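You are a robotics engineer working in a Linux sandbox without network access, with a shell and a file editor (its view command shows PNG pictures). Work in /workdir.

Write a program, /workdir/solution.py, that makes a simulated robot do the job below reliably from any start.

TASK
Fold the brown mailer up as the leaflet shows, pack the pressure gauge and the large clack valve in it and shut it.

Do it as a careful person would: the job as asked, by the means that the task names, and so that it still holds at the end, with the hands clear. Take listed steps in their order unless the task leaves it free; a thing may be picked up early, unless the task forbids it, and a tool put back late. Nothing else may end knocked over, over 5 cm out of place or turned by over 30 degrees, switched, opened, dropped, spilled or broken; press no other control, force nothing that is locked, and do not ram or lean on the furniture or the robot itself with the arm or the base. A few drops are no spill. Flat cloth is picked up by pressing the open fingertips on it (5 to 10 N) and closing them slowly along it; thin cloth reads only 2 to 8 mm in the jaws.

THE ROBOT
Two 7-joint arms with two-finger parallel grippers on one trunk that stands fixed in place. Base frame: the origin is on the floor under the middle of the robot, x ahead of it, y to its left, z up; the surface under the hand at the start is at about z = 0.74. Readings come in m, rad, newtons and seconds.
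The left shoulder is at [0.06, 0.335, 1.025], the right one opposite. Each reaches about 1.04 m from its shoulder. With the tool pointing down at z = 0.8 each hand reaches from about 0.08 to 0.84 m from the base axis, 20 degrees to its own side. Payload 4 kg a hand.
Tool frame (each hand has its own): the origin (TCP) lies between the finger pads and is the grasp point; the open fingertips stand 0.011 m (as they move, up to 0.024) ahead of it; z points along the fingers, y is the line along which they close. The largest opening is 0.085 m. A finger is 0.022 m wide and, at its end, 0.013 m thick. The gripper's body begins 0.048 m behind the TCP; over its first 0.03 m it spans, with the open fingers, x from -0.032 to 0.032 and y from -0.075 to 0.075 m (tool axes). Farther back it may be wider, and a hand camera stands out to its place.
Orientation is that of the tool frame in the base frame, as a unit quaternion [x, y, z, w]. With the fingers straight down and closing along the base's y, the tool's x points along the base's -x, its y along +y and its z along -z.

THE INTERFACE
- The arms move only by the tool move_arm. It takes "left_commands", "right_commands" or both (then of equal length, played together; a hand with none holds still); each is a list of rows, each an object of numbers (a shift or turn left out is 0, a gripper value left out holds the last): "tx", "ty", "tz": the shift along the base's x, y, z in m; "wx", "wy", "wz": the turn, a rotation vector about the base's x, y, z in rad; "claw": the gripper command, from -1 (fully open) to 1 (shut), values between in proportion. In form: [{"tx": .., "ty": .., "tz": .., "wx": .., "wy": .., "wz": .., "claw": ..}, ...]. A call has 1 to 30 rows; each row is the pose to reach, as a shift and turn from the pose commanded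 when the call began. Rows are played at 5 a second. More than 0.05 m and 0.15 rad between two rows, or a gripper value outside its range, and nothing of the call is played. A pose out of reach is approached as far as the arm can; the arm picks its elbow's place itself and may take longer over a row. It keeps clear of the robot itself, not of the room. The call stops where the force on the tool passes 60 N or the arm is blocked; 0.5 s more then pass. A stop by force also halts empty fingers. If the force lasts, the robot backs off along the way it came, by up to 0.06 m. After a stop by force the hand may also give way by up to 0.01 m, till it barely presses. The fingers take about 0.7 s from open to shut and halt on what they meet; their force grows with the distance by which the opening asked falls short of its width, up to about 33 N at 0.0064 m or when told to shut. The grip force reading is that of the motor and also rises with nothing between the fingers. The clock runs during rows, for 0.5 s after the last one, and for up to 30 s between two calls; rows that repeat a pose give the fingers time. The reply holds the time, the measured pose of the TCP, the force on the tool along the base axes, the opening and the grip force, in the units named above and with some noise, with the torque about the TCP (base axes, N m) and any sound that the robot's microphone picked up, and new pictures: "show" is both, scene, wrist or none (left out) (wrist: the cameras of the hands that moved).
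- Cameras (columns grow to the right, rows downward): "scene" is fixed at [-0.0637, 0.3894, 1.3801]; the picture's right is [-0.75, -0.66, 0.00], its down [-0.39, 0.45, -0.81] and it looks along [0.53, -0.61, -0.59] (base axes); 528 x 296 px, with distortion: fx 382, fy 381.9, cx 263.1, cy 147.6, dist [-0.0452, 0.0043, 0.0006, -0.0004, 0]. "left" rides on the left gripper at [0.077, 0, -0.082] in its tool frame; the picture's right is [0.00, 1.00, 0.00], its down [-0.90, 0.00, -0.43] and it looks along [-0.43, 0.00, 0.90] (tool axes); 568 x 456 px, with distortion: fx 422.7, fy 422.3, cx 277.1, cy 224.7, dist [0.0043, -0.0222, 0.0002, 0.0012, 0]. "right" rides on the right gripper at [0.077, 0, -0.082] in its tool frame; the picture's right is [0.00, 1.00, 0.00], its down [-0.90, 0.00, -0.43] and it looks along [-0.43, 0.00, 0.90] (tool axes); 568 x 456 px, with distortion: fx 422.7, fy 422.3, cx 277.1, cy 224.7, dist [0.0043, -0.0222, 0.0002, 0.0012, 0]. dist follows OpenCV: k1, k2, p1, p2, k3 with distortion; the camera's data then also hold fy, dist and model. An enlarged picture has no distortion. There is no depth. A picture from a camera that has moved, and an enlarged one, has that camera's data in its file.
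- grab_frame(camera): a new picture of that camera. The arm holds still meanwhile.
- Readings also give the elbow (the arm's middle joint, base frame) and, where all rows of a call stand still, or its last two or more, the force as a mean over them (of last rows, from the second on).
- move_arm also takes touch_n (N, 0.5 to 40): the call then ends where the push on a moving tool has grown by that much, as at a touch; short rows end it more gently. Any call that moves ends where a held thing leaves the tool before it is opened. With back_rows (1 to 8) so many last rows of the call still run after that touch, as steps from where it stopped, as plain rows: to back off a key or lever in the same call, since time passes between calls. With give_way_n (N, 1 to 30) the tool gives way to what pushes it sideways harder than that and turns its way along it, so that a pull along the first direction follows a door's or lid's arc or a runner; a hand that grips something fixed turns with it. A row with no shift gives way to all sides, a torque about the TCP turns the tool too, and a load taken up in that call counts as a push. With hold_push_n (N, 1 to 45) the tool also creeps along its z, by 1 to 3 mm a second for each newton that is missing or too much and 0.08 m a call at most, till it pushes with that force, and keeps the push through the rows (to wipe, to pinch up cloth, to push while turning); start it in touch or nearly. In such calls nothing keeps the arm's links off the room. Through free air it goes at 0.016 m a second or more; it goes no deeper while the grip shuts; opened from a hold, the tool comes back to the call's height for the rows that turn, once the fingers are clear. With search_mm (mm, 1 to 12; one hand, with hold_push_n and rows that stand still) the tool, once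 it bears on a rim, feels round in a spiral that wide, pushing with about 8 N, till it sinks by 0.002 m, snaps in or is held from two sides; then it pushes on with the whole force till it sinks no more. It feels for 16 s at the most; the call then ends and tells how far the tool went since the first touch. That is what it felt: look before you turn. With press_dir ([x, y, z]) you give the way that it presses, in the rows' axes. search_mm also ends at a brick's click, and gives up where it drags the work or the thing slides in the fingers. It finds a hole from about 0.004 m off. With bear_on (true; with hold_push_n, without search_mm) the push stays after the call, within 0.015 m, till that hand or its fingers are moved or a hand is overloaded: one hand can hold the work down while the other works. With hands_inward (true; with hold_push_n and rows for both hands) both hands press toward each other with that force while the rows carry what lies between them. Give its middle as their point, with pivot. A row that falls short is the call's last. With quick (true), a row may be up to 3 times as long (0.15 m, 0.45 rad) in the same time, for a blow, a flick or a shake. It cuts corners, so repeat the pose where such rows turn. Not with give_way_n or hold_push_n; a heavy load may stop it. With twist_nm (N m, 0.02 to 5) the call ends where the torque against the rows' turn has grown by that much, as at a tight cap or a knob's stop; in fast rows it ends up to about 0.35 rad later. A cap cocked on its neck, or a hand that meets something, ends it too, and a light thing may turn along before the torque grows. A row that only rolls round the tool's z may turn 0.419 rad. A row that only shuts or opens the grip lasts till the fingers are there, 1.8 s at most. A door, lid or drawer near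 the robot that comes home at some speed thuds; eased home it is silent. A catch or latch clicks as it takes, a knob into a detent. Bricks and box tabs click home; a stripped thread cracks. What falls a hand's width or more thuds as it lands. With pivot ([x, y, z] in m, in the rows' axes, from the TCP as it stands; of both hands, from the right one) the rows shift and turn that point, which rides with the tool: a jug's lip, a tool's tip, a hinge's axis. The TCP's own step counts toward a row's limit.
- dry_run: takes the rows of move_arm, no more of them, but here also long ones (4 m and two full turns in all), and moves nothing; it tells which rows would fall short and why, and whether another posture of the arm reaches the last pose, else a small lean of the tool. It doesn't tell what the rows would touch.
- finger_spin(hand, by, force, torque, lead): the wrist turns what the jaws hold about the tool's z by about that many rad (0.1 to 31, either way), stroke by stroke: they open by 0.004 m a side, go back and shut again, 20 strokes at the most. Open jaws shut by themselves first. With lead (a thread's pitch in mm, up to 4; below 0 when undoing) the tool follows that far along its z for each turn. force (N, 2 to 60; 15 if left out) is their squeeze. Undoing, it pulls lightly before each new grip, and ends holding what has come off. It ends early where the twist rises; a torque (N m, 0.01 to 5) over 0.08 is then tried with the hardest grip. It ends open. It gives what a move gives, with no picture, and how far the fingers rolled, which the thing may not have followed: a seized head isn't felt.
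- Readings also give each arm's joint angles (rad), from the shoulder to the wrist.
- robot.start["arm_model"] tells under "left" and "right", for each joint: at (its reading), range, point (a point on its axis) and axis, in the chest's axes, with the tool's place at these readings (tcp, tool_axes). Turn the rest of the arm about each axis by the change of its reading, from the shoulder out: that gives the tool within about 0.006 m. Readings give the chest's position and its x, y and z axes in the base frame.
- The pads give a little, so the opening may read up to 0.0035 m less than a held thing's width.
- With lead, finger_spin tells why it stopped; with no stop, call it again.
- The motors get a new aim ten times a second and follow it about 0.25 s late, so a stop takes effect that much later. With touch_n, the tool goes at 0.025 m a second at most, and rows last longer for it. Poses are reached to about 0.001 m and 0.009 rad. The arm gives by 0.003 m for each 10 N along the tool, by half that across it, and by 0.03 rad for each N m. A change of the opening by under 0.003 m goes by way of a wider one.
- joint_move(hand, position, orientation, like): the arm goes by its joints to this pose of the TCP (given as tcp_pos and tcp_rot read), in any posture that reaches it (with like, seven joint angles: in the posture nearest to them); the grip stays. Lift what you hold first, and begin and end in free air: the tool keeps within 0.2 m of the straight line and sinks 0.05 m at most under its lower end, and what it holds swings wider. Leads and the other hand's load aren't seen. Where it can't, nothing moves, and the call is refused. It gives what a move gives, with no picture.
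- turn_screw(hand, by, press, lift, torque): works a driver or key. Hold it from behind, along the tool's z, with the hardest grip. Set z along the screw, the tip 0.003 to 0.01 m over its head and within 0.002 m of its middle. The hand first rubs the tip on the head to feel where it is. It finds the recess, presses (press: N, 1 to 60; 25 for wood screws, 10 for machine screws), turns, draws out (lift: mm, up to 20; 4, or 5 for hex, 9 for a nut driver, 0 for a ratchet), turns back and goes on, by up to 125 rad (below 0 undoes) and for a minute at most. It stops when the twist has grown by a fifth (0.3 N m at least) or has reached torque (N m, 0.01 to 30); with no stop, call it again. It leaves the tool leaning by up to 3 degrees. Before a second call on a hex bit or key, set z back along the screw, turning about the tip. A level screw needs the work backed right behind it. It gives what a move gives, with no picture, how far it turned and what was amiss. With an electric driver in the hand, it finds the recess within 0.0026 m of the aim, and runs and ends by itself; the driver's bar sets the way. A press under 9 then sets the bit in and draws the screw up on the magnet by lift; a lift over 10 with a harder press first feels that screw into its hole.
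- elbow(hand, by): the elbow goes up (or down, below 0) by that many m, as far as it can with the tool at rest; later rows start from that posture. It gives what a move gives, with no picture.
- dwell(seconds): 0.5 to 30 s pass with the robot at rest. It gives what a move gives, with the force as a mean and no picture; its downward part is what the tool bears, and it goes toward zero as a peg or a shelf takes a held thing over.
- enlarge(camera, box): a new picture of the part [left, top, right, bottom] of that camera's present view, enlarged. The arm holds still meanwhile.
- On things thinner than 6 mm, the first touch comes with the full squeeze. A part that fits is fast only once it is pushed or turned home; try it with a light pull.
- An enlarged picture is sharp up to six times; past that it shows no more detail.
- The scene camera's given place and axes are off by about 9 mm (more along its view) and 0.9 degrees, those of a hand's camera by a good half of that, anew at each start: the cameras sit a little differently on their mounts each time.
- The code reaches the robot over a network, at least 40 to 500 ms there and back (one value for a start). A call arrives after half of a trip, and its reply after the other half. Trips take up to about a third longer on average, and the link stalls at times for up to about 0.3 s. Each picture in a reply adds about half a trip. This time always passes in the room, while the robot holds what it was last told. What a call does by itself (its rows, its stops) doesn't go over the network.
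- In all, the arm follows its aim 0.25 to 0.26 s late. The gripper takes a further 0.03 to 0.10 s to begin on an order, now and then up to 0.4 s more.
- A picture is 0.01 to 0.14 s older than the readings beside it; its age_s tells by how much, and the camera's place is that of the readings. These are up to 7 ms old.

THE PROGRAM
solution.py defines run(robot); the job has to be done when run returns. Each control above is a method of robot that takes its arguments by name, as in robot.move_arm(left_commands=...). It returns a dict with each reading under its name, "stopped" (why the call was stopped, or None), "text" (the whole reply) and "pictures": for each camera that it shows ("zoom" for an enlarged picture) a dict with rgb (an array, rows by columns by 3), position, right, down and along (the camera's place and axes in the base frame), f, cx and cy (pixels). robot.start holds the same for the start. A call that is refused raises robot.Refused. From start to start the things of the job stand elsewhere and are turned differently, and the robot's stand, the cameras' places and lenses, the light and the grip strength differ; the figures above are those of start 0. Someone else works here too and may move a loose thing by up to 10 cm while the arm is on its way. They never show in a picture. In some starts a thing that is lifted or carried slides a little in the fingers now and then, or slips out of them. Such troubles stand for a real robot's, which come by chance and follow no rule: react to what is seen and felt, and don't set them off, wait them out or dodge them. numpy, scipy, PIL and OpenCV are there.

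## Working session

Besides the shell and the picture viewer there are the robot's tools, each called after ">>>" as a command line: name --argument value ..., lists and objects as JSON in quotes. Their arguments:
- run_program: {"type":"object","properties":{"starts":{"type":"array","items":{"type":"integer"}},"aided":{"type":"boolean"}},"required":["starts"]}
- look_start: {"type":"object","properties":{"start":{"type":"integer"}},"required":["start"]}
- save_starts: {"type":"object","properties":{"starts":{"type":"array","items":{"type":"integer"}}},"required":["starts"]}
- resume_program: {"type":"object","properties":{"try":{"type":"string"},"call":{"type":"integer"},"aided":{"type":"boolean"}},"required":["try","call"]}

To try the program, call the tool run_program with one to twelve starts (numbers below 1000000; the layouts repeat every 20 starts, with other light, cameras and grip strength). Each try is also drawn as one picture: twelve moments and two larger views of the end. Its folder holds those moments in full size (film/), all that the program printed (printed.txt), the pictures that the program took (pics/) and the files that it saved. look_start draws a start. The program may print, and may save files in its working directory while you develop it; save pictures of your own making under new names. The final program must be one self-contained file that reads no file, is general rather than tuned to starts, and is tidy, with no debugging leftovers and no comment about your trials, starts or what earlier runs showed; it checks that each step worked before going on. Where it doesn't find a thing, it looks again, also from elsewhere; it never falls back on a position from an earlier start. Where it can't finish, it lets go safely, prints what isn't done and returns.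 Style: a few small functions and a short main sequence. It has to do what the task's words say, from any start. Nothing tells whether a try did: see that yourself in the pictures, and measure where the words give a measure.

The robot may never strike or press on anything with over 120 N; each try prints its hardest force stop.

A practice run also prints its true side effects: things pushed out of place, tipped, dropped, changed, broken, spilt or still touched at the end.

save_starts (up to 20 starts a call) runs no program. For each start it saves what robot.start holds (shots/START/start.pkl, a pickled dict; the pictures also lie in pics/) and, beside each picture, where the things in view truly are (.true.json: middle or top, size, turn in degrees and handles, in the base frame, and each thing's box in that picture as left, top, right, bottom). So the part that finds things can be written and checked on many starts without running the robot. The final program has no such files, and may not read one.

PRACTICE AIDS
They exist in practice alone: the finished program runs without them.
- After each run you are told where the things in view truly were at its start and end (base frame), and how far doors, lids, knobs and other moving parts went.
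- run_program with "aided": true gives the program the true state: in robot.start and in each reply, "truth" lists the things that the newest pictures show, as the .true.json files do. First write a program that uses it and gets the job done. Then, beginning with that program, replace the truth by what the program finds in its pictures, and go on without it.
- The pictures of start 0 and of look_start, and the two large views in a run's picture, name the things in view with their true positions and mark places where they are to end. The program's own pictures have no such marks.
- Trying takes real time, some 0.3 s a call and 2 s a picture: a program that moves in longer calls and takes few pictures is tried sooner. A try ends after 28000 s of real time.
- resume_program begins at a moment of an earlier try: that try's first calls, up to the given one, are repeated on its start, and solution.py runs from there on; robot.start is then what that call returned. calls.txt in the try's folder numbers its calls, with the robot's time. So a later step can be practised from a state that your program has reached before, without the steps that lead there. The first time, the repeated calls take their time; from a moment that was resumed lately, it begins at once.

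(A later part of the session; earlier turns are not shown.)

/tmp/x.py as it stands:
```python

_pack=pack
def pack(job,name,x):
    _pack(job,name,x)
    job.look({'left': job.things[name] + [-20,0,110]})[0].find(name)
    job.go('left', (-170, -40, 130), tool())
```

```bash
cd /workdir && cat src/a_core.py src/c_place.py
```

```text
"""Folds the brown mailer, packs the pressure gauge and the clack valve in it and shuts it.

Lengths are in mm and angles in degrees. Most moves are given in the box frame: its origin lies on the table under the
middle of the mailer's floor, X points to the right side wall and Y to the lid.
"""
import re
from contextlib import suppress
from functools import partial

import cv2
import numpy as np
from numpy.linalg import norm
from scipy.optimize import least_squares
from scipy.spatial.transform import Rotation as Rot

TABLE = 740.
HANDS = ('left', 'right')
SIDE = {'left': -1, 'right': 1}
HAND = {-1: 'left', 1: 'right'}
SHOULDER = {'left': np.array([60., 335, 1025 - TABLE]), 'right': np.array([60., -335, 1025 - TABLE])}
POSTURE = [-0.2, 0.3, -0.4, 1.5, 0.1, 1.4, 2.4]
DOWN = Rot.from_quat([0, 1, 0, 0])
UP = np.array([0., 0, 1])
LEVEL = np.array([1., 1, 0])


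class NotDone(Exception):
    """A step has not worked."""


def check(ok, trouble):
    if not ok:
        raise NotDone(trouble)


def until_done(step, trouble, times=3):
    """Repeats a step, which is told the number of its attempt, until it reports success."""
    check(any(step(attempt) for attempt in range(times)), trouble)


def vec(*a):
    return np.array(a, float)


def unit(v):
    return np.asarray(v, float) / norm(v)


def sind(a):
    return np.sin(np.radians(a))


def cosd(a):
    return np.cos(np.radians(a))


def turn(x=0., y=0., z=0.):
    return Rot.from_rotvec([x, y, z], degrees=True)


def placed(pose, points):
    """Points of a frame with this x, y and yaw, in the base frame."""
    return np.asarray(points) @ turn(z=pose[2]).as_matrix().T + [pose[0], pose[1], 0]


# ---------------------------------------------------------------- moving the arms

def tool(spin=0., lean_x=0., lean_y=0.):
    """Tool axes in the box frame. Spin 0 closes along X with the camera in front; the wrist leans toward +X, +Y."""
    return turn(-lean_y, lean_x) * turn(z=90 + spin) * DOWN


def tip(gap=0., x=0., y=0.):
    """A point at the fingers' ends, in tool axes."""
    return vec(x, y, 24 - 13 * (gap / 85) ** 2)


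def lean_and_spin(hand, R):
    """Splits an orientation into a lean and a spin that lies within the wrist's range."""
    z = -R.apply(UP)
    axis = np.cross(UP, z)
    lean = axis / max(norm(axis), 1e-9) * np.degrees(np.arccos(np.clip(z[2], -1, 1)))
    spin = (turn(*lean).inv() * R * DOWN.inv()).as_rotvec(degrees=True)[2]
    low = -50 if hand == 'left' else -310
    return vec(lean[0], lean[1], (spin - low) % 360 + low)


class Arms:
    """Moves points of the tools along paths in the box frame. Heights count from the table."""

    def __init__(self, robot):
        self.robot, self.reply, self.box = robot, robot.start, vec(0, 0, -90)
        self.aim = {h: self.measured(h) for h in HANDS}
        self.grip, self.pressing, self.clicks = {h: 85. for h in HANDS}, {}, 0

    @property
    def axes(self):
        return turn(z=self.box[2])

    def local(self, p):
        return self.axes.inv().apply(p - self.box * LEVEL)

    def measured(self, hand):
        return 1000 * vec(*self.reply[hand + '_tcp_pos']) - TABLE * UP, Rot.from_quat(self.reply[hand + '_tcp_rot'])

    def gap(self, hand):
        return 1000 * self.reply[hand + '_finger_gap']

    def force(self, hand):
        return self.axes.inv().apply(self.reply[hand + '_ft_force'])

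    def where(self, hand, point=tip(), aimed=False):
        p, R = self.aim[hand] if aimed else self.measured(hand)
        return self.local(p + R.apply(point))

    def turned(self, hand):
        return self.axes.inv() * self.aim[hand][1]

    def settle(self, *hands):
        """Counts later moves from the measured pose, which takes out the arm's standing error."""
        self.aim.update({h: self.measured(h) for h in hands})

    def unwind(self):
        """Gives the arms a posture with the elbows up, from which each wrist is free to spin its own way round."""
        for hand, s in SIDE.items():
            self.reply = self.robot.joint_move(hand=hand, position=[0.45, -0.28 * s, 1.09], like=POSTURE,
                                               orientation=list((turn(z=-30 * s) * DOWN).as_quat()))
        self.settle(*HANDS)

    def row(self, p, R, point, gap):
        return placed(self.box, p - R.apply(point)), self.axes * R, gap

    def rows(self, hand, poses, point=tip(), gap=None, pace=35.):
        """Cuts a path into rows of at most pace mm."""
        p, R = self.aim[hand]
        a, q0, rows = p + R.apply(point), lean_and_spin(hand, R), []
        for p, R in poses:
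            b, q1 = placed(self.box, p), lean_and_spin(hand, self.axes * R)
            n = int(max(norm(b - a) / pace, norm(q1 - q0) / 6)) + 1
            for k in np.arange(1, n + 1) / n:
                q = q0 + (q1 - q0) * k
                R = turn(q[0], q[1]) * turn(z=q[2]) * DOWN
                rows.append((a + (b - a) * k - R.apply(point), R, gap))
            a, q0 = b, q1
        return rows

    def command(self, hand, p, R, gap):
        values = [*(p - self.aim[hand][0]) / 1000, *(R * self.aim[hand][1].inv()).as_rotvec()]
        values += [] if gap is None else [np.clip(1 - gap / 42.5, -1, 1)]
        return dict(zip(('tx', 'ty', 'tz', 'wx', 'wy', 'wz', 'claw'), map(float, values)))

    def distance(self, rows, k):
        return sum(norm(rows[h][k][0] - self.aim[h][0]) + 300 * (rows[h][k][1] * self.aim[h][1].inv()).magnitude()
                   for h in rows)

    def send(self, rows, **options):
        self.reply = self.robot.move_arm(**{h + '_commands': [self.command(h, *row) for row in rows[h]] for h in rows},
                                         **options)
        self.clicks += self.reply['text'].count('click')
        for hand in rows:
            p, R, gap = rows[hand][-1]
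            self.aim[hand], self.grip[hand] = (p, R), self.grip[hand] if gap is None else gap
        short = re.search(r'out of reach.*?row (\d+)', self.reply['text'])
        if self.reply['stopped'] or short or 'hold_push_n' in options:
            self.settle(*rows)
        return self.reply['stopped'], int(short[1]) if short else 30

    def play(self, rows, may_stop=False, **options):
        """Plays rows for one or both hands; False if stopped. Goes on after a short row or card that springs free."""
        count, first, springs = max(map(len, rows.values())), 0, 0
        rows = {h: r + r[-1:] * (count - len(r)) for h, r in rows.items()}
        may_stop = may_stop or 'touch_n' in options or 'hold_push_n' in options
        while first < count:
            stop, played = self.send({h: rows[h][first:first + 30] for h in rows}, **options)
            if not stop:
                first += played
            elif 'left the tool' in stop and not may_stop and springs < 3:
                played = range(first, first + int(re.search(r'row (\d+)', stop)[1]))
                first, springs = min(played, key=lambda k: self.distance(rows, k)), springs + 1
            else:
                check(may_stop, 'the arm was stopped: ' + stop)
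                return False
        return True

    def paths(self, poses, point=tip(), gap=None, pace=35., push=None, **options):
        if push is not None:
            options.update(hold_push_n=float(norm(push)), press_dir=list(self.axes.apply(unit(push))))
        return self.play({h: self.rows(h, poses[h], point, gap, pace) for h in poses}, **options)

    def path(self, hand, poses, point=tip(), **options):
        return self.paths({hand: poses}, point, **options)

    def go(self, hand, p, R, point=tip(), rest=0, **options):
        return self.path(hand, [(vec(*p), R)] * (1 + rest), point, **options)

    def shift(self, hand, by, **options):
        return self.go(hand, self.where(hand, aimed=True) + by, self.turned(hand), **options)

    def dwell(self, seconds):
        self.reply = self.robot.dwell(seconds=seconds)

    def hold(self, hand, p, R, point, gap, force, slant=0.):
        """Presses the mailer down at p until release; the slant offsets the arm's sideways give."""
        self.path(hand, [(p + [30 * SIDE[hand], 0, 100], R), (p + 11 * UP, R)], point, gap=gap)
        self.go(hand, p - 6 * UP, R, point, touch_n=3)
        self.pressing[hand] = unit(slant * unit((self.local(SHOULDER[hand]) - p) * LEVEL) - UP)
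        self.shift(hand, 0, rest=5, push=force * self.pressing[hand], bear_on=True)
        check(norm(self.where(hand, point) - p) < 12 and self.force(hand)[2] > force / 2, 'holding the mailer down')

    def release(self, hand, rise=60):
        clear = self.where(hand) - 45 * self.pressing.pop(hand)
        self.go(hand, clear, self.turned(hand), pace=15, rest=1)
        self.settle(hand)
        self.shift(hand, [30 * SIDE[hand], 0, rise])


# ---------------------------------------------------------------- finding the mailer and the things

MIDDLE = vec(0, 45, 0)
HAND_LENGTH, REACH = 334, 680


def wrist_offset(hand, p):
    """From the shoulder to the wrist of an upright hand with its fingertips at p."""
    return p + HAND_LENGTH * UP - SHOULDER[hand]


def least_spin(hand, places):
    """How far the hand must be spun, its own way round, to keep the wrist off its limit at these places."""
    return 20 + max(-SIDE[hand] * np.degrees(np.arctan2(*wrist_offset(hand, p)[1::-1])) for p in places)


class Job(Arms):
    """The arms, with their cameras and what these have seen of the table and the things on it."""

    def __init__(self, robot):
        super().__init__(robot)
        self.cameras, self.things = {h: Camera() for h in HANDS}, {}
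        self.bare = self.edge = self.goal = None

    def upright(self, p, spin=0.):
        """The pose in the box frame of a hand that points down at p of the base frame."""
        return self.local(p), self.axes.inv() * turn(z=spin) * DOWN

    def look(self, places, spin=0.):
        """Brings open hands up, across and down to these places of the base frame and returns what they see."""
        rise, poses = {}, {}
        for hand, p in places.items():
            wrist, here = wrist_offset(hand, p), self.where(hand, tip(85), aimed=True)
            p = p - wrist * LEVEL * max(0, 1 - np.sqrt(REACH ** 2 - wrist[2] ** 2) / norm(wrist * LEVEL))
            there, R = self.upright(p, -SIDE[hand] * max(spin, least_spin(hand, [p]) - 8))
            top = max(here[2], there[2]) * UP
            rise[hand], poses[hand] = [(here * LEVEL + top, self.turned(hand))], [(there * LEVEL + top, R), (there, R)]
        self.paths(rise, tip(85))
        self.paths(poses, tip(85), gap=85)
        self.paths({h: poses[h][-1:] for h in poses}, tip(85), show='wrist')
        self.settle(*poses)
        return [View(self.reply['pictures'][h], self.cameras[h]) for h in poses]

    def look_at_mailer(self, ahead, height, hands=HANDS, spin=0.):
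        return self.look({h: placed(self.box, MIDDLE) + [ahead, -170 * SIDE[h], height] for h in hands}, spin)


def find_blank(job):
    """Looks over the whole table for the flat blank."""
    views = []
    for x in (300, 520):
        views += job.look({h: vec(x, -70 - 200 * SIDE[h], 340) for h in HANDS})
    job.box = search(views)
    return views


def survey(job):
    """Finds the blank, calibrates the cameras on it, finds the things and the bare table, and picks the work place."""
    for _ in range(3):
        wide = find_blank(job)
        views = (job.look_at_mailer(-60, 280) + job.look_at_mailer(40, 280, spin=180)
                 + job.look_at_mailer(0, 200, spin=250))
        job.box, share = fit(wide + views, job.box, cameras=job.cameras.values())
        if share > 0.3:
            break
    check(share > 0.3, 'finding the flat mailer')
    ring, plans = abs(distance_from(cover(job.box)) - 26) < 14, [(view.camera, view.plan()) for view in wide + views]
    for camera in job.cameras.values():
        camera.wood = np.nanmedian([plan[ring] for owner, plan in plans if owner is camera], (0, 1))
    bare = np.any([(abs(plan - camera.wood) < [0.07, 0.2, 1]).all(2) for camera, plan in plans], 0)
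    locate(job, FLAT)
    for name in THINGS:
        score, job.things[name], _ = max((view.find(name) for view in wide[::2]), key=lambda found: found[0])
        if score < LIKENESS:
            sight(job, name)
    job.bare, job.edge, job.goal = work_place(cv2.medianBlur(np.uint8(bare), 5) > cover(job.box), job.box)


def locate(job, angles, hands=HANDS):
    """Measures where the mailer is, folded to these angles; searches more widely if it isn't where it was."""
    near = [vec(x, 0, 0) for x in (0, -14, 14)]
    far = [vec(x, y, 0) for x in range(-100, 101, 25) for y in range(-100, 101, 40)]
    for attempt in range(4):
        views = job.look_at_mailer(-85, 320 if attempt % 2 else 220, hands)
        pose, share = max((fit(views, job.box + shift, angles) for shift in (far if attempt % 2 else near)),
                          key=lambda found: found[1])
        if share > (0.6 if 'front' in angles else 0.25) * (1 - attempt / 10):
            moved, job.box = norm(pose - job.box), pose
            if moved < 25:
                return views
        elif angles is FLAT and hands is HANDS and attempt % 2:
            find_blank(job)
    raise NotDone('finding the mailer again')


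def sight(job, name):
    """Finds a thing's place and yaw from close above, searching the table if it isn't where it was."""
    lookouts = [job.things[name] + 260 * UP] + [vec(x, y, 300) for x, y in ((300, 200), (520, 200), (520, 0), (300, 0))]
    place = job.things[name] + 110 * UP
    for _ in range(12):
        score, p, yaw = job.look({'left': place - [20, 0, 0]})[0].find(name)
        if score > LIKENESS and norm(p + 110 * UP - place) < 45:
            job.things[name] = p
            return p, yaw
        if score < LIKENESS and not lookouts:
            break
        place = p + 110 * UP if score > LIKENESS else lookouts.pop(0)
    raise NotDone('finding the ' + name)


# ---------------------------------------------------------------- carrying the things

def pick(job, p, yaw, width):
    """Grips a thing across its width with the left hand and lifts it a little; False if the jaws miss it.

    Beyond its upright reach the hand leans, takes the thing however it lies and draws it nearer.
    """
    least, out = least_spin('left', [p]), job.axes.inv().apply(wrist_offset('left', p) * LEVEL)
    far = norm(out) > REACH + 10
    nearer, opening = (unit(out) * (REACH - 20) - out, 85) if far else (0 * UP, width + 26)
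    p, R = job.upright(p, least + 160 if far else (yaw - 90 - least) % 180 + least)
    R, P = turn(*np.degrees(np.cross(UP, nearer) / HAND_LENGTH)) * R, tip(width)
    job.path('left', [(p + 110 * UP, R), (p + 28 * UP, R)], P, gap=opening)
    if job.go('left', p + (4 + norm(nearer) / 35) * UP, R, P, touch_n=5):
        job.shift('left', 0, gap=0, rest=3)
        if -3 < job.gap('left') - width < (20 if far else 3):
            return job.path('left', [(p + 28 * UP, R)] + far * [(p + 28 * UP + nearer, R)], P, may_stop=True)
    job.shift('left', 0, gap=opening, rest=2)
    return False


def carry(job, name, way, height, is_there):
    """Picks a thing up, takes it along way(its place) and sets it down at the end; again if it slips out."""
    width = THINGS[name][0]
    for _ in range(6):
        p, yaw = sight(job, name)
        if is_there(p):
            return
        if not pick(job, p, yaw, width):
            continue
        job.path('left', way(job.where('left', tip(width))), tip(width), pace=25, may_stop=True)
        if job.gap('left') > width - 5:
            job.shift('left', (height - job.where('left', tip(width))[2]) * UP, touch_n=4)
        job.things[name], held = placed(job.box, job.where('left', tip(width))) * LEVEL, job.gap('left') > width - 5
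        job.shift('left', 0, gap=max(width, job.gap('left')) + 8, rest=2)
        job.shift('left', 85 * UP)
        if held and is_there(job.things[name]):
            return
    raise NotDone('carrying the ' + name)


def room_left(goal, way):
    """How far each cell of the plan lies from the blank on its way and from the hands at work on it."""
    busy = cover(*way)
    cv2.fillConvexPoly(busy, cells(placed(goal, [(0, -60, 0), (-250, -60, 0), (-250, 60, 0), (0, 60, 0)])), 1)
    cv2.circle(busy, cells(placed(goal, [-124, 60, 0])), 70 // CELL, 1, -1)
    return distance_from(busy)


def park(job, name, room):
    """Puts a thing on the nearest free spot of the table."""
    cost = norm(PLAN - job.things[name], axis=2) + 3 * np.maximum(PLAN[..., 0] - 600, 0)
    free = (room > 65) & (distance_from(~job.bare) > 38) & (PLAN[..., 1] > 0)
    free &= norm(wrist_offset('left', PLAN), axis=2) < REACH
    for other in THINGS.keys() - {name}:
        free &= norm(PLAN - job.things[other], axis=2) > 85
    check(free.any(), 'finding room for the ' + name)
    spot = PLAN[free][cost[free].argmin()]
    end = job.upright(spot + 28 * UP, max(0, least_spin('left', [spot])))
    carry(job, name, lambda start: [end], 4, lambda p: norm(p - spot) < 8)


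# ---------------------------------------------------------------- setting the blank out

def work_place(bare, blank):
    """The table's bare part and near edge, and a pose for the blank: square, in easy reach, clear of the leaflet."""
    x, y = PLAN[0, :, 0], PLAN[:, 0, 1]
    edge, table = x[np.argmax(bare.sum(0) > 30)], bare | (distance_from(cover(blank)) < 10)
    left_end = max(y[table[:, abs(x - edge - 40) < 30].mean(1) > 0.5], default=y[-1])
    leaflet = min(x[(table[abs(y + 120) < 80].mean(0) < 0.6) & (x > edge + 300)], default=x[-1])
    return bare & (y <= left_end)[:, None], edge, vec(min(max(420, edge + 70), leaflet - 300), -120, -90)


def route(start, goal):
    """Poses that shift the blank's middle to its goal and then turn the blank about it."""
    a, b, sweep = placed(start, MIDDLE), placed(goal, MIDDLE), (goal[2] - start[2] + 180) % 360 - 180
    steps = [(p, start[2]) for p in np.linspace(a, b, int(norm(b - a) / 15) + 2)]
    steps += [(b, start[2] + yaw) for yaw in np.linspace(0, sweep, int(abs(sweep) / 5) + 2)]
    return [vec(*(p - turn(z=yaw).apply(MIDDLE))[:2], yaw) for p, yaw in steps]


def ease(way, corner, edge):
    """How many poses of the way the hands manage in this corner and the opposite one, and with what margin."""
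    margins = []
    for pose in way:
        left, right = placed(pose, [corner, -corner])
        reaches = vec(norm(wrist_offset('left', left)), norm(wrist_offset('right', right)))
        margin = min(*700 - reaches, *reaches - 240, left[1] - right[1], left[0] - edge, right[0] - edge)
        if margin < 0 or abs(pose[2] - way[0][2]) > 100:
            break
        margins.append(margin)
    return len(margins), min(margins, default=0)


def slide(job, way):
    """Slides the blank along its way, as far as two shut hands in opposite corners of its outline can take it."""
    corner = max((vec(139 * a, 68 * b, 0) for a in (-1, 1) for b in (-1, 1)), key=lambda c: ease(way, c, job.edge))
    way = way[:ease(way, corner, job.edge)[0]]
    check(len(way) > 1, 'reaching the flat mailer')
    above, along, sweep = {}, {}, way[-1][2] - way[0][2]
    for hand, pin in (('left', corner), ('right', -corner)):
        s, out = SIDE[hand], np.sign(pin)
        least = least_spin(hand, [placed(pose, pin) for pose in way]) + max(0, s * sweep)
        spin = -s * ((-s * (way[0][2] + 90) - least) % 180 + least) - way[0][2]
        places = [(way[0], pin + 5 * out + z * UP) for z in (8, 4, 2, 0)]
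        places += [(pose, pin) for pose in way] + [(way[-1], pin - 3 * out)]
        along[hand] = [job.upright(placed(pose, p - 1.2 * UP), spin + pose[2]) for pose, p in places]
        above[hand] = [(pin + 5 * out + z * UP, along[hand][0][1]) for z in (200, 60, 12, 12)]
    job.paths({h: above[h][:1] for h in HANDS}, gap=0, may_stop=True)
    job.paths({h: above[h][1:] for h in HANDS}, may_stop=True)
    job.settle(*HANDS)
    job.paths(along, may_stop=True)
    job.box = way[-1]


def at_work_place(job, slack=1):
    return (norm(job.box[:2] - job.goal[:2]) < 7 * slack
            and abs((job.box[2] - job.goal[2] + 180) % 360 - 180) < 3 * slack)


def set_out(job):
    """Brings the blank to the work place, after moving the things out of its way."""
    for _ in range(10):
        way = route(job.box, job.goal)
        room = room_left(job.goal, way)
        crowded = [name for name, p in job.things.items() if room[tuple(cells(p)[::-1])] < 55]
        if crowded:
            job.look({'right': vec(420, -380, 300)})
            park(job, crowded[0], room)
        elif at_work_place(job):
            return
        else:
            slide(job, way)
        locate(job, FLAT)
    raise NotDone('laying the flat mailer square')
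```

```bash
cd /workdir && cat src/d_fold.py src/e_main.py; cat my/x.py
```

```text
# ---------------------------------------------------------------- raising the front and back walls

FRONT, BACK = vec(0, -1, 0), vec(0, 1, 0)


def arc(out, length, angle):
    return length * (out * cosd(angle) + UP * sind(angle))


def on_wall(x, out, angle, radius=50):
    """A point on the outer face of the front or the back wall."""
    return vec(x, 0, 1.5) + 51.5 * out + arc(out, radius, angle) + arc(out, 1.5, angle - 90)


def pin(job, hand, angles, *hold):
    """Holds the mailer down with one hand and measures it with the other, again if it had been moved."""
    for _ in range(3):
        expected = job.box
        job.hold(hand, *hold)
        locate(job, angles, [HAND[-SIDE[hand]]])
        if norm(job.box - expected) < 9:
            return
        job.release(hand)
    raise NotDone('holding the mailer down')


def pin_floor(job, x, y, angles):
    pin(job, 'left', angles, vec(x, y, 3), tool(0, -32), tip(y=7.5), 0, 38, 0.35)


def pin_flap(job, s, angles):
    pin(job, HAND[s], angles, vec(s * 146, 0, 10), tool(-90 * s, 45 * s), tip(85), 80, 35)


def lift_edge(job, x, length, push, top):
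    """Lifts the front edge by friction about a crease that far behind it, then lets it go; False if it slipped."""
    R, P, edge = tool(), tip(x=-11), vec(x, -112, 0)
    beside, crease, lifted = edge + 8 * FRONT, edge - length * FRONT, True
    job.path('right', [(beside + [60, -15, 110], R), (beside + 50 * UP, R)] + [(beside + 8 * UP, R)] * 2, P, gap=0)
    job.settle('right')
    for height in (0, 1.3):  # Level with the table's top, the finger may catch on the table's own edge.
        job.path('right', [(beside + height * UP, R)] * 2 + [(edge + 2 * FRONT + height * UP, R)], P)
        if job.force('right') @ FRONT < 3:
            break
    job.shift('right', 0, rest=3, push=-push * FRONT)
    for low in range(0, top, 18):
        start = job.where('right', P) - arc(FRONT, length, low)
        job.path('right', [(start + arc(FRONT, length, a), R) for a in np.linspace(low, low + 18, 7)[1:]], P,
                 pace=7, push=-arc(FRONT, push, low + 4))
        lifted = job.force('right') @ FRONT > 2.5
        if not lifted:
            break
    job.path('right', [(crease + arc(FRONT, length + 10, a), R) for a in (low + 10, top * 0.6, top / 3, top / 3)], P,
             pace=25)
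    job.settle('right')
    return lifted


def crease_back(job, attempt):
    """Lays the blank square and bends its back crease once, so that the lid's end stands off the table."""
    set_out(job)
    pin_floor(job, -22, 85, FLAT)
    lifted = at_work_place(job, 2) and lift_edge(job, -22, 163, 12 + 2 * attempt, 54)
    job.shift('right', [80, 0, 60])
    job.release('left')
    return lifted


def overbend(job, x, out, R):
    """Holds a wall far over for a while, so that it springs back to upright; False unless it pushes back as one."""
    P = tip(x=-11)
    job.path('right', [(on_wall(x, out, a), R) for a in (135, 150, 150)], P, pace=4)
    p = job.where('right', P)
    reached = np.degrees(np.arctan2(p[2] - 1.5, p @ out - 51.5))
    job.go('right', on_wall(x, out, 150 + np.clip(145.3 - reached, 0, 8)), R, P, pace=4)
    job.dwell(8)
    return 3 < norm(job.force('right')) < 19


def raise_front(job):
    R, leant, P = tool(), tool(0, 15), tip(x=-11)
    pin_floor(job, 24, 25, BACK_CREASED)
    until_done(lambda attempt: lift_edge(job, 24, 60, 16 + attempt, 36), 'lifting the front wall', 4)
    job.path('right', [(vec(24, y, z), R) for y, z in ((-120, 22), (-120, 2), (-114, 2))], P, pace=25)
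    job.shift('right', 0, rest=5, push=4 * BACK)
    start = job.where('right', P) - arc(FRONT, 60, 13)
    job.path('right', [(start + arc(FRONT, 60, a), R) for a in np.linspace(13, 45, 8)[1:]], P, pace=10, push=4 * BACK)
    job.path('right', [(vec(35, -75, 31), tool(0, 6)), (vec(55, -45, 32), leant), (on_wall(55, FRONT, 122, 46), leant),
                       (on_wall(55, FRONT, 133), leant)], P, pace=12)
    felt = overbend(job, 55, FRONT, leant)
    job.path('right', [(on_wall(55, FRONT, 130), leant), (on_wall(55, FRONT, 110), leant),
                       (vec(55, -80, 50), tool(0, 10)), (vec(55, -85, 90), R)], P, pace=15)
    job.release('left', 110)
    check(felt, 'raising the front wall')


def raise_back(job):
    """Pushes the back wall up by the lid's end, then slides down the lid onto the wall itself.

    The finger's shoulder passes that end while the lid leans away. The fingertip then passes the tuck's crease, in
    which it would catch, while the lid leans back on the finger's shank.
    """
    R, P, rest = tool(-180), tip(x=-11), BACK_CREASED['back']

    def behind_end(a):
        return vec(-40, 51.5, 1.5 - np.interp(a, [rest, rest + 10, 88], [34, 28, 8])) + arc(BACK, 211, a), R

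    def on_face(places):
        return [(on_wall(np.interp(a, [110, 130], [-40, -24]), BACK, a, radius), R) for a, radius in places]

    pin_flap(job, -1, FRONT_UP)
    job.path('right', [(vec(60, 100, 160), tool(-90)), *[(vec(-40, 274, z), tool(-180, 0, -8)) for z in (130, 18)],
                       (vec(-40, 260, 18), R)], P, gap=0)
    job.path('right', [behind_end(a) for a in [*np.linspace(rest, 30, 8), *np.linspace(32, 90, 24)]], P)
    past_tuck = np.repeat([(103, 205), (103, 169), (85, 169), (85, 152), (110, 152)], 2, 0)
    job.path('right', on_face(past_tuck), P, pace=12)
    job.path('right', on_face([(116, 110), (122, 75), (128, 56)]), P, pace=12)
    felt = overbend(job, -22, BACK, R)
    job.path('right', on_face([(140, 50), (128, 56), (122, 75), (116, 110), (110, 152), (100, 205), (90, 205)])
             + [(vec(-40, 170, z), R) for z in (205, 260)], P)
    job.path('right', [(vec(150, 170, 260), tool(-120, 20)), (vec(220, 0, 150), tool(-90, 45))])
    job.release('left', 40)
    check(felt, 'raising the back wall')


# ---------------------------------------------------------------- folding the ears in

def fold_ear(job, s, end):
    """Sweeps an ear far inward with a fingertip and holds it there a moment."""
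    def at(a):
        r = np.interp(a, [40, 90], [43, 38])
        return (vec(s * (80 + r * cosd(a)), end * (53 - r * sind(a)), np.interp(a, [100, 140], [14, 15.5])),
                tool(-90 * s, s * np.interp(a, [100, 140], [45, 55])))

    R = at(0)[1]
    sweep = [*np.arange(-35, 10, 7), *np.linspace(14, 143, 14), *[143] * 17, *np.arange(130, 40, -15)]
    around = [(vec(s * x, end * y, z), R)
              for x, y, z in ((160, 20, 35), (156, 55, 18), (152, 78, 14), (140, 82, 14), (125, 82, 14))]
    job.path(HAND[s], around[:1], gap=0)
    job.path(HAND[s], [*around[1:], *map(at, sweep), (vec(s * 140, end * 25, 30), R)], pace=20)


def fold_ears(job, s):
    """Folds both ears of a side in and nudges them into line."""
    hand, R, P = HAND[s], tool(-90 * s, 45 * s), tip(24)
    fold_ear(job, s, -1)
    fold_ear(job, s, 1)
    job.path(hand, [(vec(s * 135, 0, 20), R)] * 3, P, gap=24)
    job.path(hand, [(vec(s * x, 0, z), R) for x, z in ((84, 15), (84, 15), (84, 15), (110, 18), (165, 70))], P, pace=10)


def square_walls(job):
    """Nudges the front and back walls upright again."""
    R = tool()
    job.path('left', [(vec(-150, -70, 130), tool(45, -20)), (vec(-35, -98, 110), R), (vec(-35, -95, 45), R)], gap=0)
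    job.path('left', [(vec(-35, y, 45), R) for y in (-78, -65, -65, -65)], pace=6)
    job.path('left', [(vec(-35, y, z), R) for y, z in ((-90, 45), (-90, 100), (-40, 240), (160, 240), (160, 185))])
    job.path('left', [(vec(-35, y, z), R) for y, z in ((90, 188), (50, 195), (50, 195), (50, 195))], pace=12)
    job.path('left', [(vec(-35, 95, 195), R), (vec(-35, 95, 245), R), (vec(-170, 20, 245), R)])


def fold_all_ears(job):
    """Each hand folds the ears of its side while the other holds the mailer; False if an ear still stands out."""
    pin_flap(job, -1, EARS_OUT)
    fold_ears(job, 1)
    job.release('left', 40)
    pin_flap(job, 1, EARS_OUT)
    fold_ears(job, -1)
    square_walls(job)
    job.release('right', 40)
    views = job.look_at_mailer(-85, 240, spin=180) + locate(job, WALLS)
    return not any(view.left_behind(job.box, EARS_OUT, WALLS) for view in views)


# ---------------------------------------------------------------- raising the side walls and rolling them over

def outer_tip(s, gap):
    return tip(max(gap, 3), y=-s * max(gap, 3) / 2)


def key_of(job, sides=(-1, 1)):
    """X and Z of the outer fingertip, the outward lean and the gap, as a mean over hands in mirror image."""
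    keys = []
    for s in sides:
        x, _, z = job.where(HAND[s], outer_tip(s, job.grip[HAND[s]]), aimed=True)
        keys.append((s * x, z, np.degrees(np.arcsin(-s * job.turned(HAND[s]).apply(UP)[0])), job.grip[HAND[s]]))
    return np.mean(keys, 0)


def jaws(job, keys, sides=(-1, 1), y=0., pace=8., **options):
    """Moves hands in mirror image through such keys. The gap changes in steps that the gripper takes directly."""
    rows, a = {HAND[s]: [] for s in sides}, key_of(job, sides)
    gap = a[3]
    for b in np.array(keys, float):
        for x, z, lean, wanted in np.linspace(a, b, int(max(abs(b - a) / [pace, pace, 5, 9])) + 2)[1:]:
            gap = wanted if abs(wanted - gap) >= 3.5 or wanted == 0 else gap
            for s in sides:
                rows[HAND[s]].append(job.row(vec(s * x, y, z), tool(0, s * lean), outer_tip(s, gap), gap))
        a = b
    job.play(rows, **options)


def bend_flaps(job):
    """Lifts the ends of both side flaps by friction, beside their tabs, so that their upper creases give way."""
    beside_tab, squeeze = dict(y=-28), dict(y=-28, hold_push_n=5.5, hands_inward=True)
    job.paths({h: [(vec(SIDE[h] * 178, -28, 100), tool(0, 4 * SIDE[h]))] for h in HANDS}, tip(85), gap=85)
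    jaws(job, [(218, 3, 4, 85)], pace=30, **beside_tab)
    jaws(job, [(218, 3, 4, 85)] * 5 + [(209.5, 3, 4, 85)] * 2, hold_push_n=2.5, **beside_tab)
    jaws(job, [(209, 0, 4, 85)] * 4, **squeeze)
    x = key_of(job)[0]
    jaws(job, [(x + 58 * (cosd(a) - 1), 68 * sind(a), 4, 85) for a in np.linspace(0, 40, 14)[1:]], **squeeze)
    x = key_of(job)[0]
    if x > 185:
        jaws(job, [(x - 8, 49, 4, 85), (x - 14, 52, 4, 85)], pace=4, **beside_tab)
    jaws(job, [(203, 46, 4, 85), (214, 35, 10, 70), (222, 18, 20, 45)], **beside_tab)
    return x > 185


def grip_flaps(job):
    """Bends the side flaps, pushes their ends upright and pinches them; False if a hand holds no card."""
    if bend_flaps(job):
        jaws(job, [(222, 18, 20, 45), (220, 3, 20, 45), (205, 3, 20, 45), (195.3, 16, 24, 45), (183.3, 29, 28, 45),
                   (170.3, 38.4, 30, 45)], pace=6)
        jaws(job, [(147, 30, 0, 30)] + [(147, 30, 0, 0)] * 3)
        if all(1.5 < job.gap(hand) < 5 for hand in HANDS):
            return True
        jaws(job, [(180, 36, 0, 60), (195, 100, 0, 60)])
    locate(job, WALLS)
    return False


def raise_sides(job):
    """Draws the outer walls up by the flaps' ends, then pushes them upright and the ends over the ears."""
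    def link(a):
        return 147 + 59 * (cosd(a) - cosd(7)), 30 + 59 * (sind(a) - sind(7)), 0, 0

    until_done(lambda _: grip_flaps(job), 'gripping the side flaps', 4)
    jaws(job, [link(a) for a in (*np.linspace(12, 66, 11), *[66] * 7, 58, 50, 42, 34, 34)])
    x, z = link(34)[:2]
    jaws(job, [(x + 30, z + 6, 0, 60), (x + 30, z + 6, 0, 60), (x + 45, 125, 5, 60)], pace=15)
    jaws(job, [(235, 110, 25, 60), (225, 30, 33, 60)], pace=20)
    jaws(job, [(150, 24, 48, 60), (115, 32, 48, 60), (86, 44, 48, 60), (86, 44, 48, 60)], y=-8)
    jaws(job, [astride(165, 40, 44), astride(180, 40, 42), astride(200, 40, 36), astride(200, 40, 36)], y=-8)


def astride(angle, radius, height):
    """The key that has one fingertip on the outer wall at this height, the other on the inner wall at this angle."""
    x = 85 - (77.5 + radius * cosd(angle) + 1.5 * sind(angle))
    z = height - (63 + radius * sind(angle) - 1.5 * cosd(angle))
    return 85, height, np.degrees(np.arctan2(-z, x)), np.hypot(x, z)


def latch_side(job, s):
    """Rolls an inner wall down, pinches it to the outer one and presses on top till its tab is in the slot."""
    hand, clicks = HAND[s], job.clicks
    for key in ([astride(220, 46, 28), astride(237, 52, 17), (85, 11, 0, 27)]
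                + [(85, 8, 0, gap) for gap in (20, 14, 9, 0)]):
        jaws(job, [key] * 2, [s], y=-8)
    thickness = job.gap(hand)
    jaws(job, [(90, 8, 0, 22)] * 3, [s], y=-8)
    jaws(job, [(90, 80, 0, 22)], [s], y=-8, pace=20)
    job.go(hand, (s * 80, -8, 76), tool(), gap=0, rest=2)
    job.go(hand, (s * 80, -8, 60), tool(), touch_n=15)
    job.path(hand, [(vec(s * 80, -8, 80), tool()), (vec(s * 190, -8, 130), tool(0, s * 15))])
    check(thickness < 12 and job.clicks > clicks, f'latching the {hand} side wall')


# ---------------------------------------------------------------- packing

def pack(job, name, x):
    """Brings a thing low to the left wall, lifts it over and sets it on the mailer's floor."""
    R = tool(0, -np.sign(x) * 8, -2)

    def way(start):
        wide = min(start[0], -225)
        low = [start, vec(wide, start[1], 28), vec(wide, -5, 28), vec(-150, -5, 28), vec(-140, -5, 80)]
        return [(p, tool()) for p in low] + [(vec(x, -3, 80), R), (vec(x, -3, 25), R)]

    locate(job, TRAY)
    carry(job, name, way, 8, lambda p: all(abs(job.local(p)) < [70, 45, 1]))
    job.go('left', (-170, -40, 130), tool())


# ---------------------------------------------------------------- folding the lid's flaps and shutting it

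def on_lid(x, up, inward=0., angle=-4.):
    """A point of the lid, shut by this angle. The back wall comes upright as the lid starts to shut."""
    hinge = vec(x, np.interp(angle, [-4, 10], [56.8, 54]), 62.4)
    return hinge + arc(FRONT, up, 90 - angle) + arc(FRONT, inward, -angle)


def on_wing(s, angle, up=48):
    return on_lid(s * (72 + 38 * cosd(angle)), up, 38 * sind(angle))


def on_tuck(angle):
    out = 1.5 + 11 * abs(cosd(angle))
    return on_lid(35, 99.6 + 42 * cosd(angle) + out * sind(angle), 42 * sind(angle) - out * cosd(angle))


def fold_wing(job, s, gap):
    """Sweeps a wing round with one finger of the open hand, then pinches it toward the lid."""
    hand, R, P = HAND[s], tool(-90 * s, 45 * s), tip(60, y=-34 * s)
    job.path(hand, [(on_wing(s, -30) + [50 * s, 0, 50], R), (on_wing(s, -30), R)], P, gap=60)
    job.path(hand, [(on_wing(s, a, np.interp(a, [30, 125], [48, 43])), R)
                    for a in (*np.linspace(-30, 30, 9), *np.linspace(42, 125, 8), 125, 125)], P)
    job.go(hand, on_lid(50 * s, 43, max(1, gap / 2 - 1.5)), R, tip(gap), gap=gap, rest=5 + gap)


def leave_wing(job, s):
    job.shift(HAND[s], 0, gap=16)
    job.go(HAND[s], on_lid(50 * s, 43, 12), tool(-90 * s, 45 * s), gap=58, rest=2)
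    job.shift(HAND[s], [90 * s, -3, 50], pace=15)


def square_left_wing(job):
    """Nudges the wing that served as a handle back to a right angle."""
    R = tool(0, 0, -40)
    way = [(-150, 70, 100), (-25, 70, 100), (-25, 54, 36), (-55, 54, 36), (-55, 54, 36), (-55, 54, 36), (-35, 54, 36),
           (-35, 90, 100)]
    job.path('left', [(on_lid(*p), R) for p in way[:3]], gap=0)
    job.path('left', [(on_lid(*p), R) for p in way[3:]], pace=12)


def fold_tuck(job):
    R = tool(0, 18)
    sweep = [-15, *np.linspace(-8, 27, 6), *np.linspace(40, 112, 8), *[112] * 5, *np.linspace(100, 40, 5)]
    job.path('right', [(on_lid(150, 190, 30), tool(-45, 30)), (on_lid(45, 190, -35), R)], gap=0)
    job.path('right', [(on_tuck(a), R) for a in sweep] + [(on_lid(50, 180, 20), R), (on_lid(190, 180, 40), R)])


def fold_flaps(job):
    """The right hand steadies the lid for the left wing; the left then holds that for the other wing and the tuck."""
    R, p = tool(-90, 45), on_lid(52, 60)
    locate(job, TRAY)
    job.paths({'left': [(vec(-190, 20, 170), tool(45, -30))],
               'right': [(vec(200, 0, 170), tool(-45, 30)), (p - 90 * R.apply(UP), R)]}, gap=45)
    job.go('right', p, R, pace=20, rest=1)
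    job.shift('right', 0, gap=0, rest=2)
    check(job.gap('right') > 1.5, 'gripping the lid')
    fold_wing(job, -1, 0)
    check(job.gap('left') > 5, 'folding the left wing')
    job.shift('right', 0, gap=30, rest=2)
    job.shift('right', -120 * R.apply(UP))
    fold_wing(job, 1, 16)
    leave_wing(job, 1)
    fold_tuck(job)
    leave_wing(job, -1)
    square_left_wing(job)
    job.go('left', (-170, -40, 200), tool())
    check(not any(view.left_behind(job.box, TRAY, FLAPS) for view in locate(job, FLAPS)), "folding the lid's flaps")


def astride_lid(angle, clear=0):
    """The pose that has the rear fingertip on the lid, shut by this angle, and the front one on the tuck."""
    lean = np.interp(angle, [0, 55], [-8, 20])
    up = 99.6 - 39 * cosd(70 - angle + lean) / sind(110)
    return on_lid(32, up, -1.5 - clear, angle), tool(-90, 0, -lean)


def start_lid(job, behind):
    """Bends the tuck under and starts the lid's swing; False if the tuck's end wedges between the fingers."""
    P, (p, R) = tip(42, y=21), astride_lid(-3, 9)
    job.path('right', [(p + [0, behind, z], R) for z in (80, 65)], P, gap=54)
    job.go('right', p + 6 * BACK, R, P, pace=8)
    job.path('right', [(p, R)] * 3 + [astride_lid(a) for a in np.arange(0, 14, 2)], P, gap=42, pace=8)
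    if job.gap('right') < 48:
        return True
    job.shift('right', 0, gap=75, rest=2)
    job.shift('right', [0, 25, 90], pace=12)
    return False


def catch_tuck(job):
    """Takes up a lid that has sprung ajar: the front fingertip bends the tuck under, the rear one closes on the lid."""
    (p, R), P = astride_lid(52), tip(62, y=-31)
    way = [on_lid(32, 99.6 + 36 * cosd(tuck), 36 * sind(tuck), lid) + 3 * BACK
           for tuck, lid in ((55, 58), (70, 59), (85, 57), (100, 54))]
    end = p + 3 * BACK - R.apply([0, 42, 0])
    job.path('right', [(vec(32, -37, z), R) for z in (220, 165)], P, gap=62)
    job.path('right', [(q, R) for q in (*way, end)], P, pace=6)
    job.play({'right': [job.row(end, R, tip(gap, y=-gap / 2), gap) for gap in (57, 52, 47, 42, 42)]})


def shut_lid(job, attempt):
    """One fingertip swings the lid down while the other keeps the tuck bent; False if the lid doesn't stay down."""
    P = tip(42, y=21)
    if attempt:
        locate(job, AJAR)
    job.hold('left', vec(-77, -15, 66), tool(-90, -30), tip(30, x=-11), 30, 18)
    job.go('right', (150, 20, 240), tool(-60), P)
    if attempt:
        catch_tuck(job)
    else:
        until_done(lambda again: start_lid(job, 28 + 5 * again), 'bending the tuck under')
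    job.path('right', [astride_lid(a) for a in np.arange(58 if attempt else 14, 67, 2)], P, pace=8)
    inside = [(vec(32, y, z), tool(-90, 0, -lean)) for y, z, lean in ((-6.7, 87, 17), (-9, 82, 13), (-10.5, 77, 8))]
    job.path('right', inside, P, pace=3)
    p, R = inside[-1][0], tool(-90)
    job.play({'right': [job.row(p, R, tip(gap, y=gap / 2), gap) for gap in (50, 58, 66, 75, 85, 85)]})
    P = tip(85, y=42.5)
    job.go('right', (32, -18, 61), R, P, pace=3, touch_n=12)
    job.dwell(6)
    down = job.where('right', P)[2] < 64
    job.go('right', (32, -18, 72), R, P, pace=3, rest=3)
    job.path('right', [(vec(32, -18, 130), R), (vec(200, -18, 250), R)], P, pace=20)
    job.release('left', 40)
    job.go('left', (-150, 0, 170), tool(-90, -20), tip(85), gap=85, rest=15)
    job.shift('left', 0, show='wrist')
    return down and View(job.reply['pictures']['left'], job.cameras['left']).lid_is_down(job.box)


# ---------------------------------------------------------------- the job

def fold_tray(job):
    job.unwind()
    survey(job)
    until_done(lambda attempt: crease_back(job, attempt), 'creasing the back wall', 4)
    raise_front(job)
    raise_back(job)
    until_done(lambda _: fold_all_ears(job), 'folding the ears in', 2)
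    raise_sides(job)
    latch_side(job, -1)
    latch_side(job, 1)


def shut(job):
    until_done(partial(shut_lid, job), 'shutting the lid', 4)


def let_go(job, hand):
    """Ends a hold, sets down a thing that is in the jaws, opens them and lifts the hand clear."""
    if hand in job.pressing:
        job.release(hand)
    if job.grip[hand] == 0 and job.gap(hand) > 25:
        job.shift(hand, (4 - job.where(hand)[2]) * UP, touch_n=4)
    job.shift(hand, 0, gap=max(job.gap(hand), 20) + 10, rest=3, may_stop=True)
    job.shift(hand, max(0, 260 - job.where(hand)[2]) * UP, pace=20, may_stop=True)


def run(robot):
    job = Job(robot)
    to_do = [('fold the mailer up', fold_tray),
             ('pack the pressure gauge', partial(pack, name='pressure gauge', x=26)),
             ('pack the clack valve', partial(pack, name='clack valve', x=-28)),
             ("fold the lid's flaps", fold_flaps),
             ('shut the mailer', shut)]
    try:
        while to_do:
            to_do[0][1](job)
            to_do.pop(0)
        print('The mailer is folded, packed and shut.')
    except (NotDone, robot.Refused) as trouble:
        print(f'Trouble: {trouble}. Not done:', ', '.join(name for name, _ in to_do))
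        for hand in reversed(HANDS):
            with suppress(NotDone, robot.Refused):
                let_go(job, hand)
_F=open('probe.txt','w')
def show(job,tag,keys='L T',hand='right'):
    A={_SHORT.get(x['name'][13:]):x.get('now') for x in job.reply.get('truth') or []}
    yaw=[x['yaw'] for x in job.reply.get('truth') or [] if x['name']=='brown mailer']
    print(tag,'f%.0f,%.0f'%(*job.force(hand)[1:],),'/'.join('%.0f'%A[k] for k in keys.split() if k in A),job.reply['stopped'] and 'STOP' or '',file=_F,flush=True,end='|')
_pack=pack
def pack(job,name,x):
    if 1:
        d=norm(wrist_offset('left',PLAN)*LEVEL,axis=2); want=780 if x>0 else 715
        free=(distance_from(~job.bare)>45)&(PLAN[...,1]>0)&(PLAN[...,1]<220)
        for other in THINGS.keys()-{name}: free&=norm(PLAN-job.things[other],axis=2)>85
        spot=PLAN[free][(abs(d-want)+0.1*abs(PLAN[...,1]-60))[free].argmin()]
        out=job.axes.inv().apply(wrist_offset('left',spot)*LEVEL); n=unit(out)*660-out
        p,R=job.upright(spot+28*UP,least_spin('left',[spot])+160); R=turn(*np.degrees(np.cross(UP,n)/334))*R
        print(name,'to',spot,norm(out),file=_F)
        carry(job,name,lambda s:[(p+n,R),(p,R)],4,lambda q:norm(q-spot)<15)
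        job.things[name]=job.things[name]-[40,-40,0]
    _pack(job,name,x)
def spoil(job,a0):
    P=tip(85,y=42.5)
    job.path('right', [astride_lid(a) for a in np.arange(a0, 67, 2)], P, pace=8, may_stop=True)
    inside = [(vec(32, y, z), tool(-90, 0, -lean)) for y, z, lean in ((-6.7, 87, 17), (-9, 82, 13), (-10.5, 77, 8))]
    job.path('right', inside, P, pace=3, may_stop=True)
    R=tool(-90)
    job.go('right', (32, -18, 61), R, P, pace=3, touch_n=12)
    job.dwell(6); show(job,'press')
    job.go('right', (32, -18, 72), R, P, pace=3, rest=3)
    job.path('right', [(vec(32, -18, 130), R), (vec(200, -18, 250), R)], P, pace=20); show(job,'rest')
    job.release('left', 40)
    locate(job,AJAR)
def catch(job,force,lgap,lids,a,back,g,d=36):
    job.hold('left', vec(-77, -15, 66), tool(-90, -30), tip(lgap, x=-11), lgap, force)
    job.go('right', (150, 20, 240), tool(-60), tip(42,y=21))
    (p, R), P = astride_lid(a), tip(62, y=-31)
    way = [on_lid(32, 99.6 + d * cosd(tuck), d * sind(tuck), lid) + back * BACK for tuck, lid in zip((55,70,85,100),lids)]
    end = p - R.apply([0, g, 0])
    job.path('right', [(vec(32, way[0][1], z), R) for z in (220, 165)], P, gap=62)
    print('\n',force,lgap,lids,a,back,g,d,file=_F,end=': ')
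    job.path('right', [(q, R) for q in way[:3]], P, pace=6,may_stop=True); show(job,'85')
    job.path('right', [(q, R) for q in (way[3], end)], P, pace=6,may_stop=True); show(job,'end')
    job.play({'right': [job.row(end, R, tip(gap, y=-gap / 2), gap) for gap in [*np.linspace(62,g,6)[1:],g]]},may_stop=True); show(job,'shut')
    job.path('right', [astride_lid(b) for b in np.arange(a+2, 57, 2)], tip(g,y=g/2), pace=8,may_stop=True); show(job,'56')
    p,R=astride_lid(56)
    job.play({'right': [job.row(p, R, tip(gap, y=gap / 2), gap) for gap in (42,50, 58, 66, 75, 85, 85)]},may_stop=True)
_shut=shut_lid
def shut_lid(job,attempt):
    P = tip(42, y=21)
    job.hold('left', vec(-77, -15, 66), tool(-90, -30), tip(30, x=-11), 30, 18)
    job.go('right', (150, 20, 240), tool(-60), P)
    until_done(lambda again: start_lid(job, 28 + 5 * again), 'bending the tuck under')
    p,R=astride_lid(12)
    job.play({'right': [job.row(p, R, tip(gap, y=gap / 2), gap) for gap in (50, 58, 66, 75, 85, 85)]})
    spoil(job,14)
    V=[(28,44,(58,57,53,50),48,3,38),(28,44,(58,59,57,54),52,3,34),(28,44,(56,55,51,47),46,0,40,44),(18,30,(58,57,53,50),48,3,38)]
    k=int(job.robot.start['left_tcp_pos'][0]*1e4)%3
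    for v in V[k:3]+V[:k]+V[3:]:
        catch(job,*v); spoil(job,58)
    raise NotDone('probe')
```

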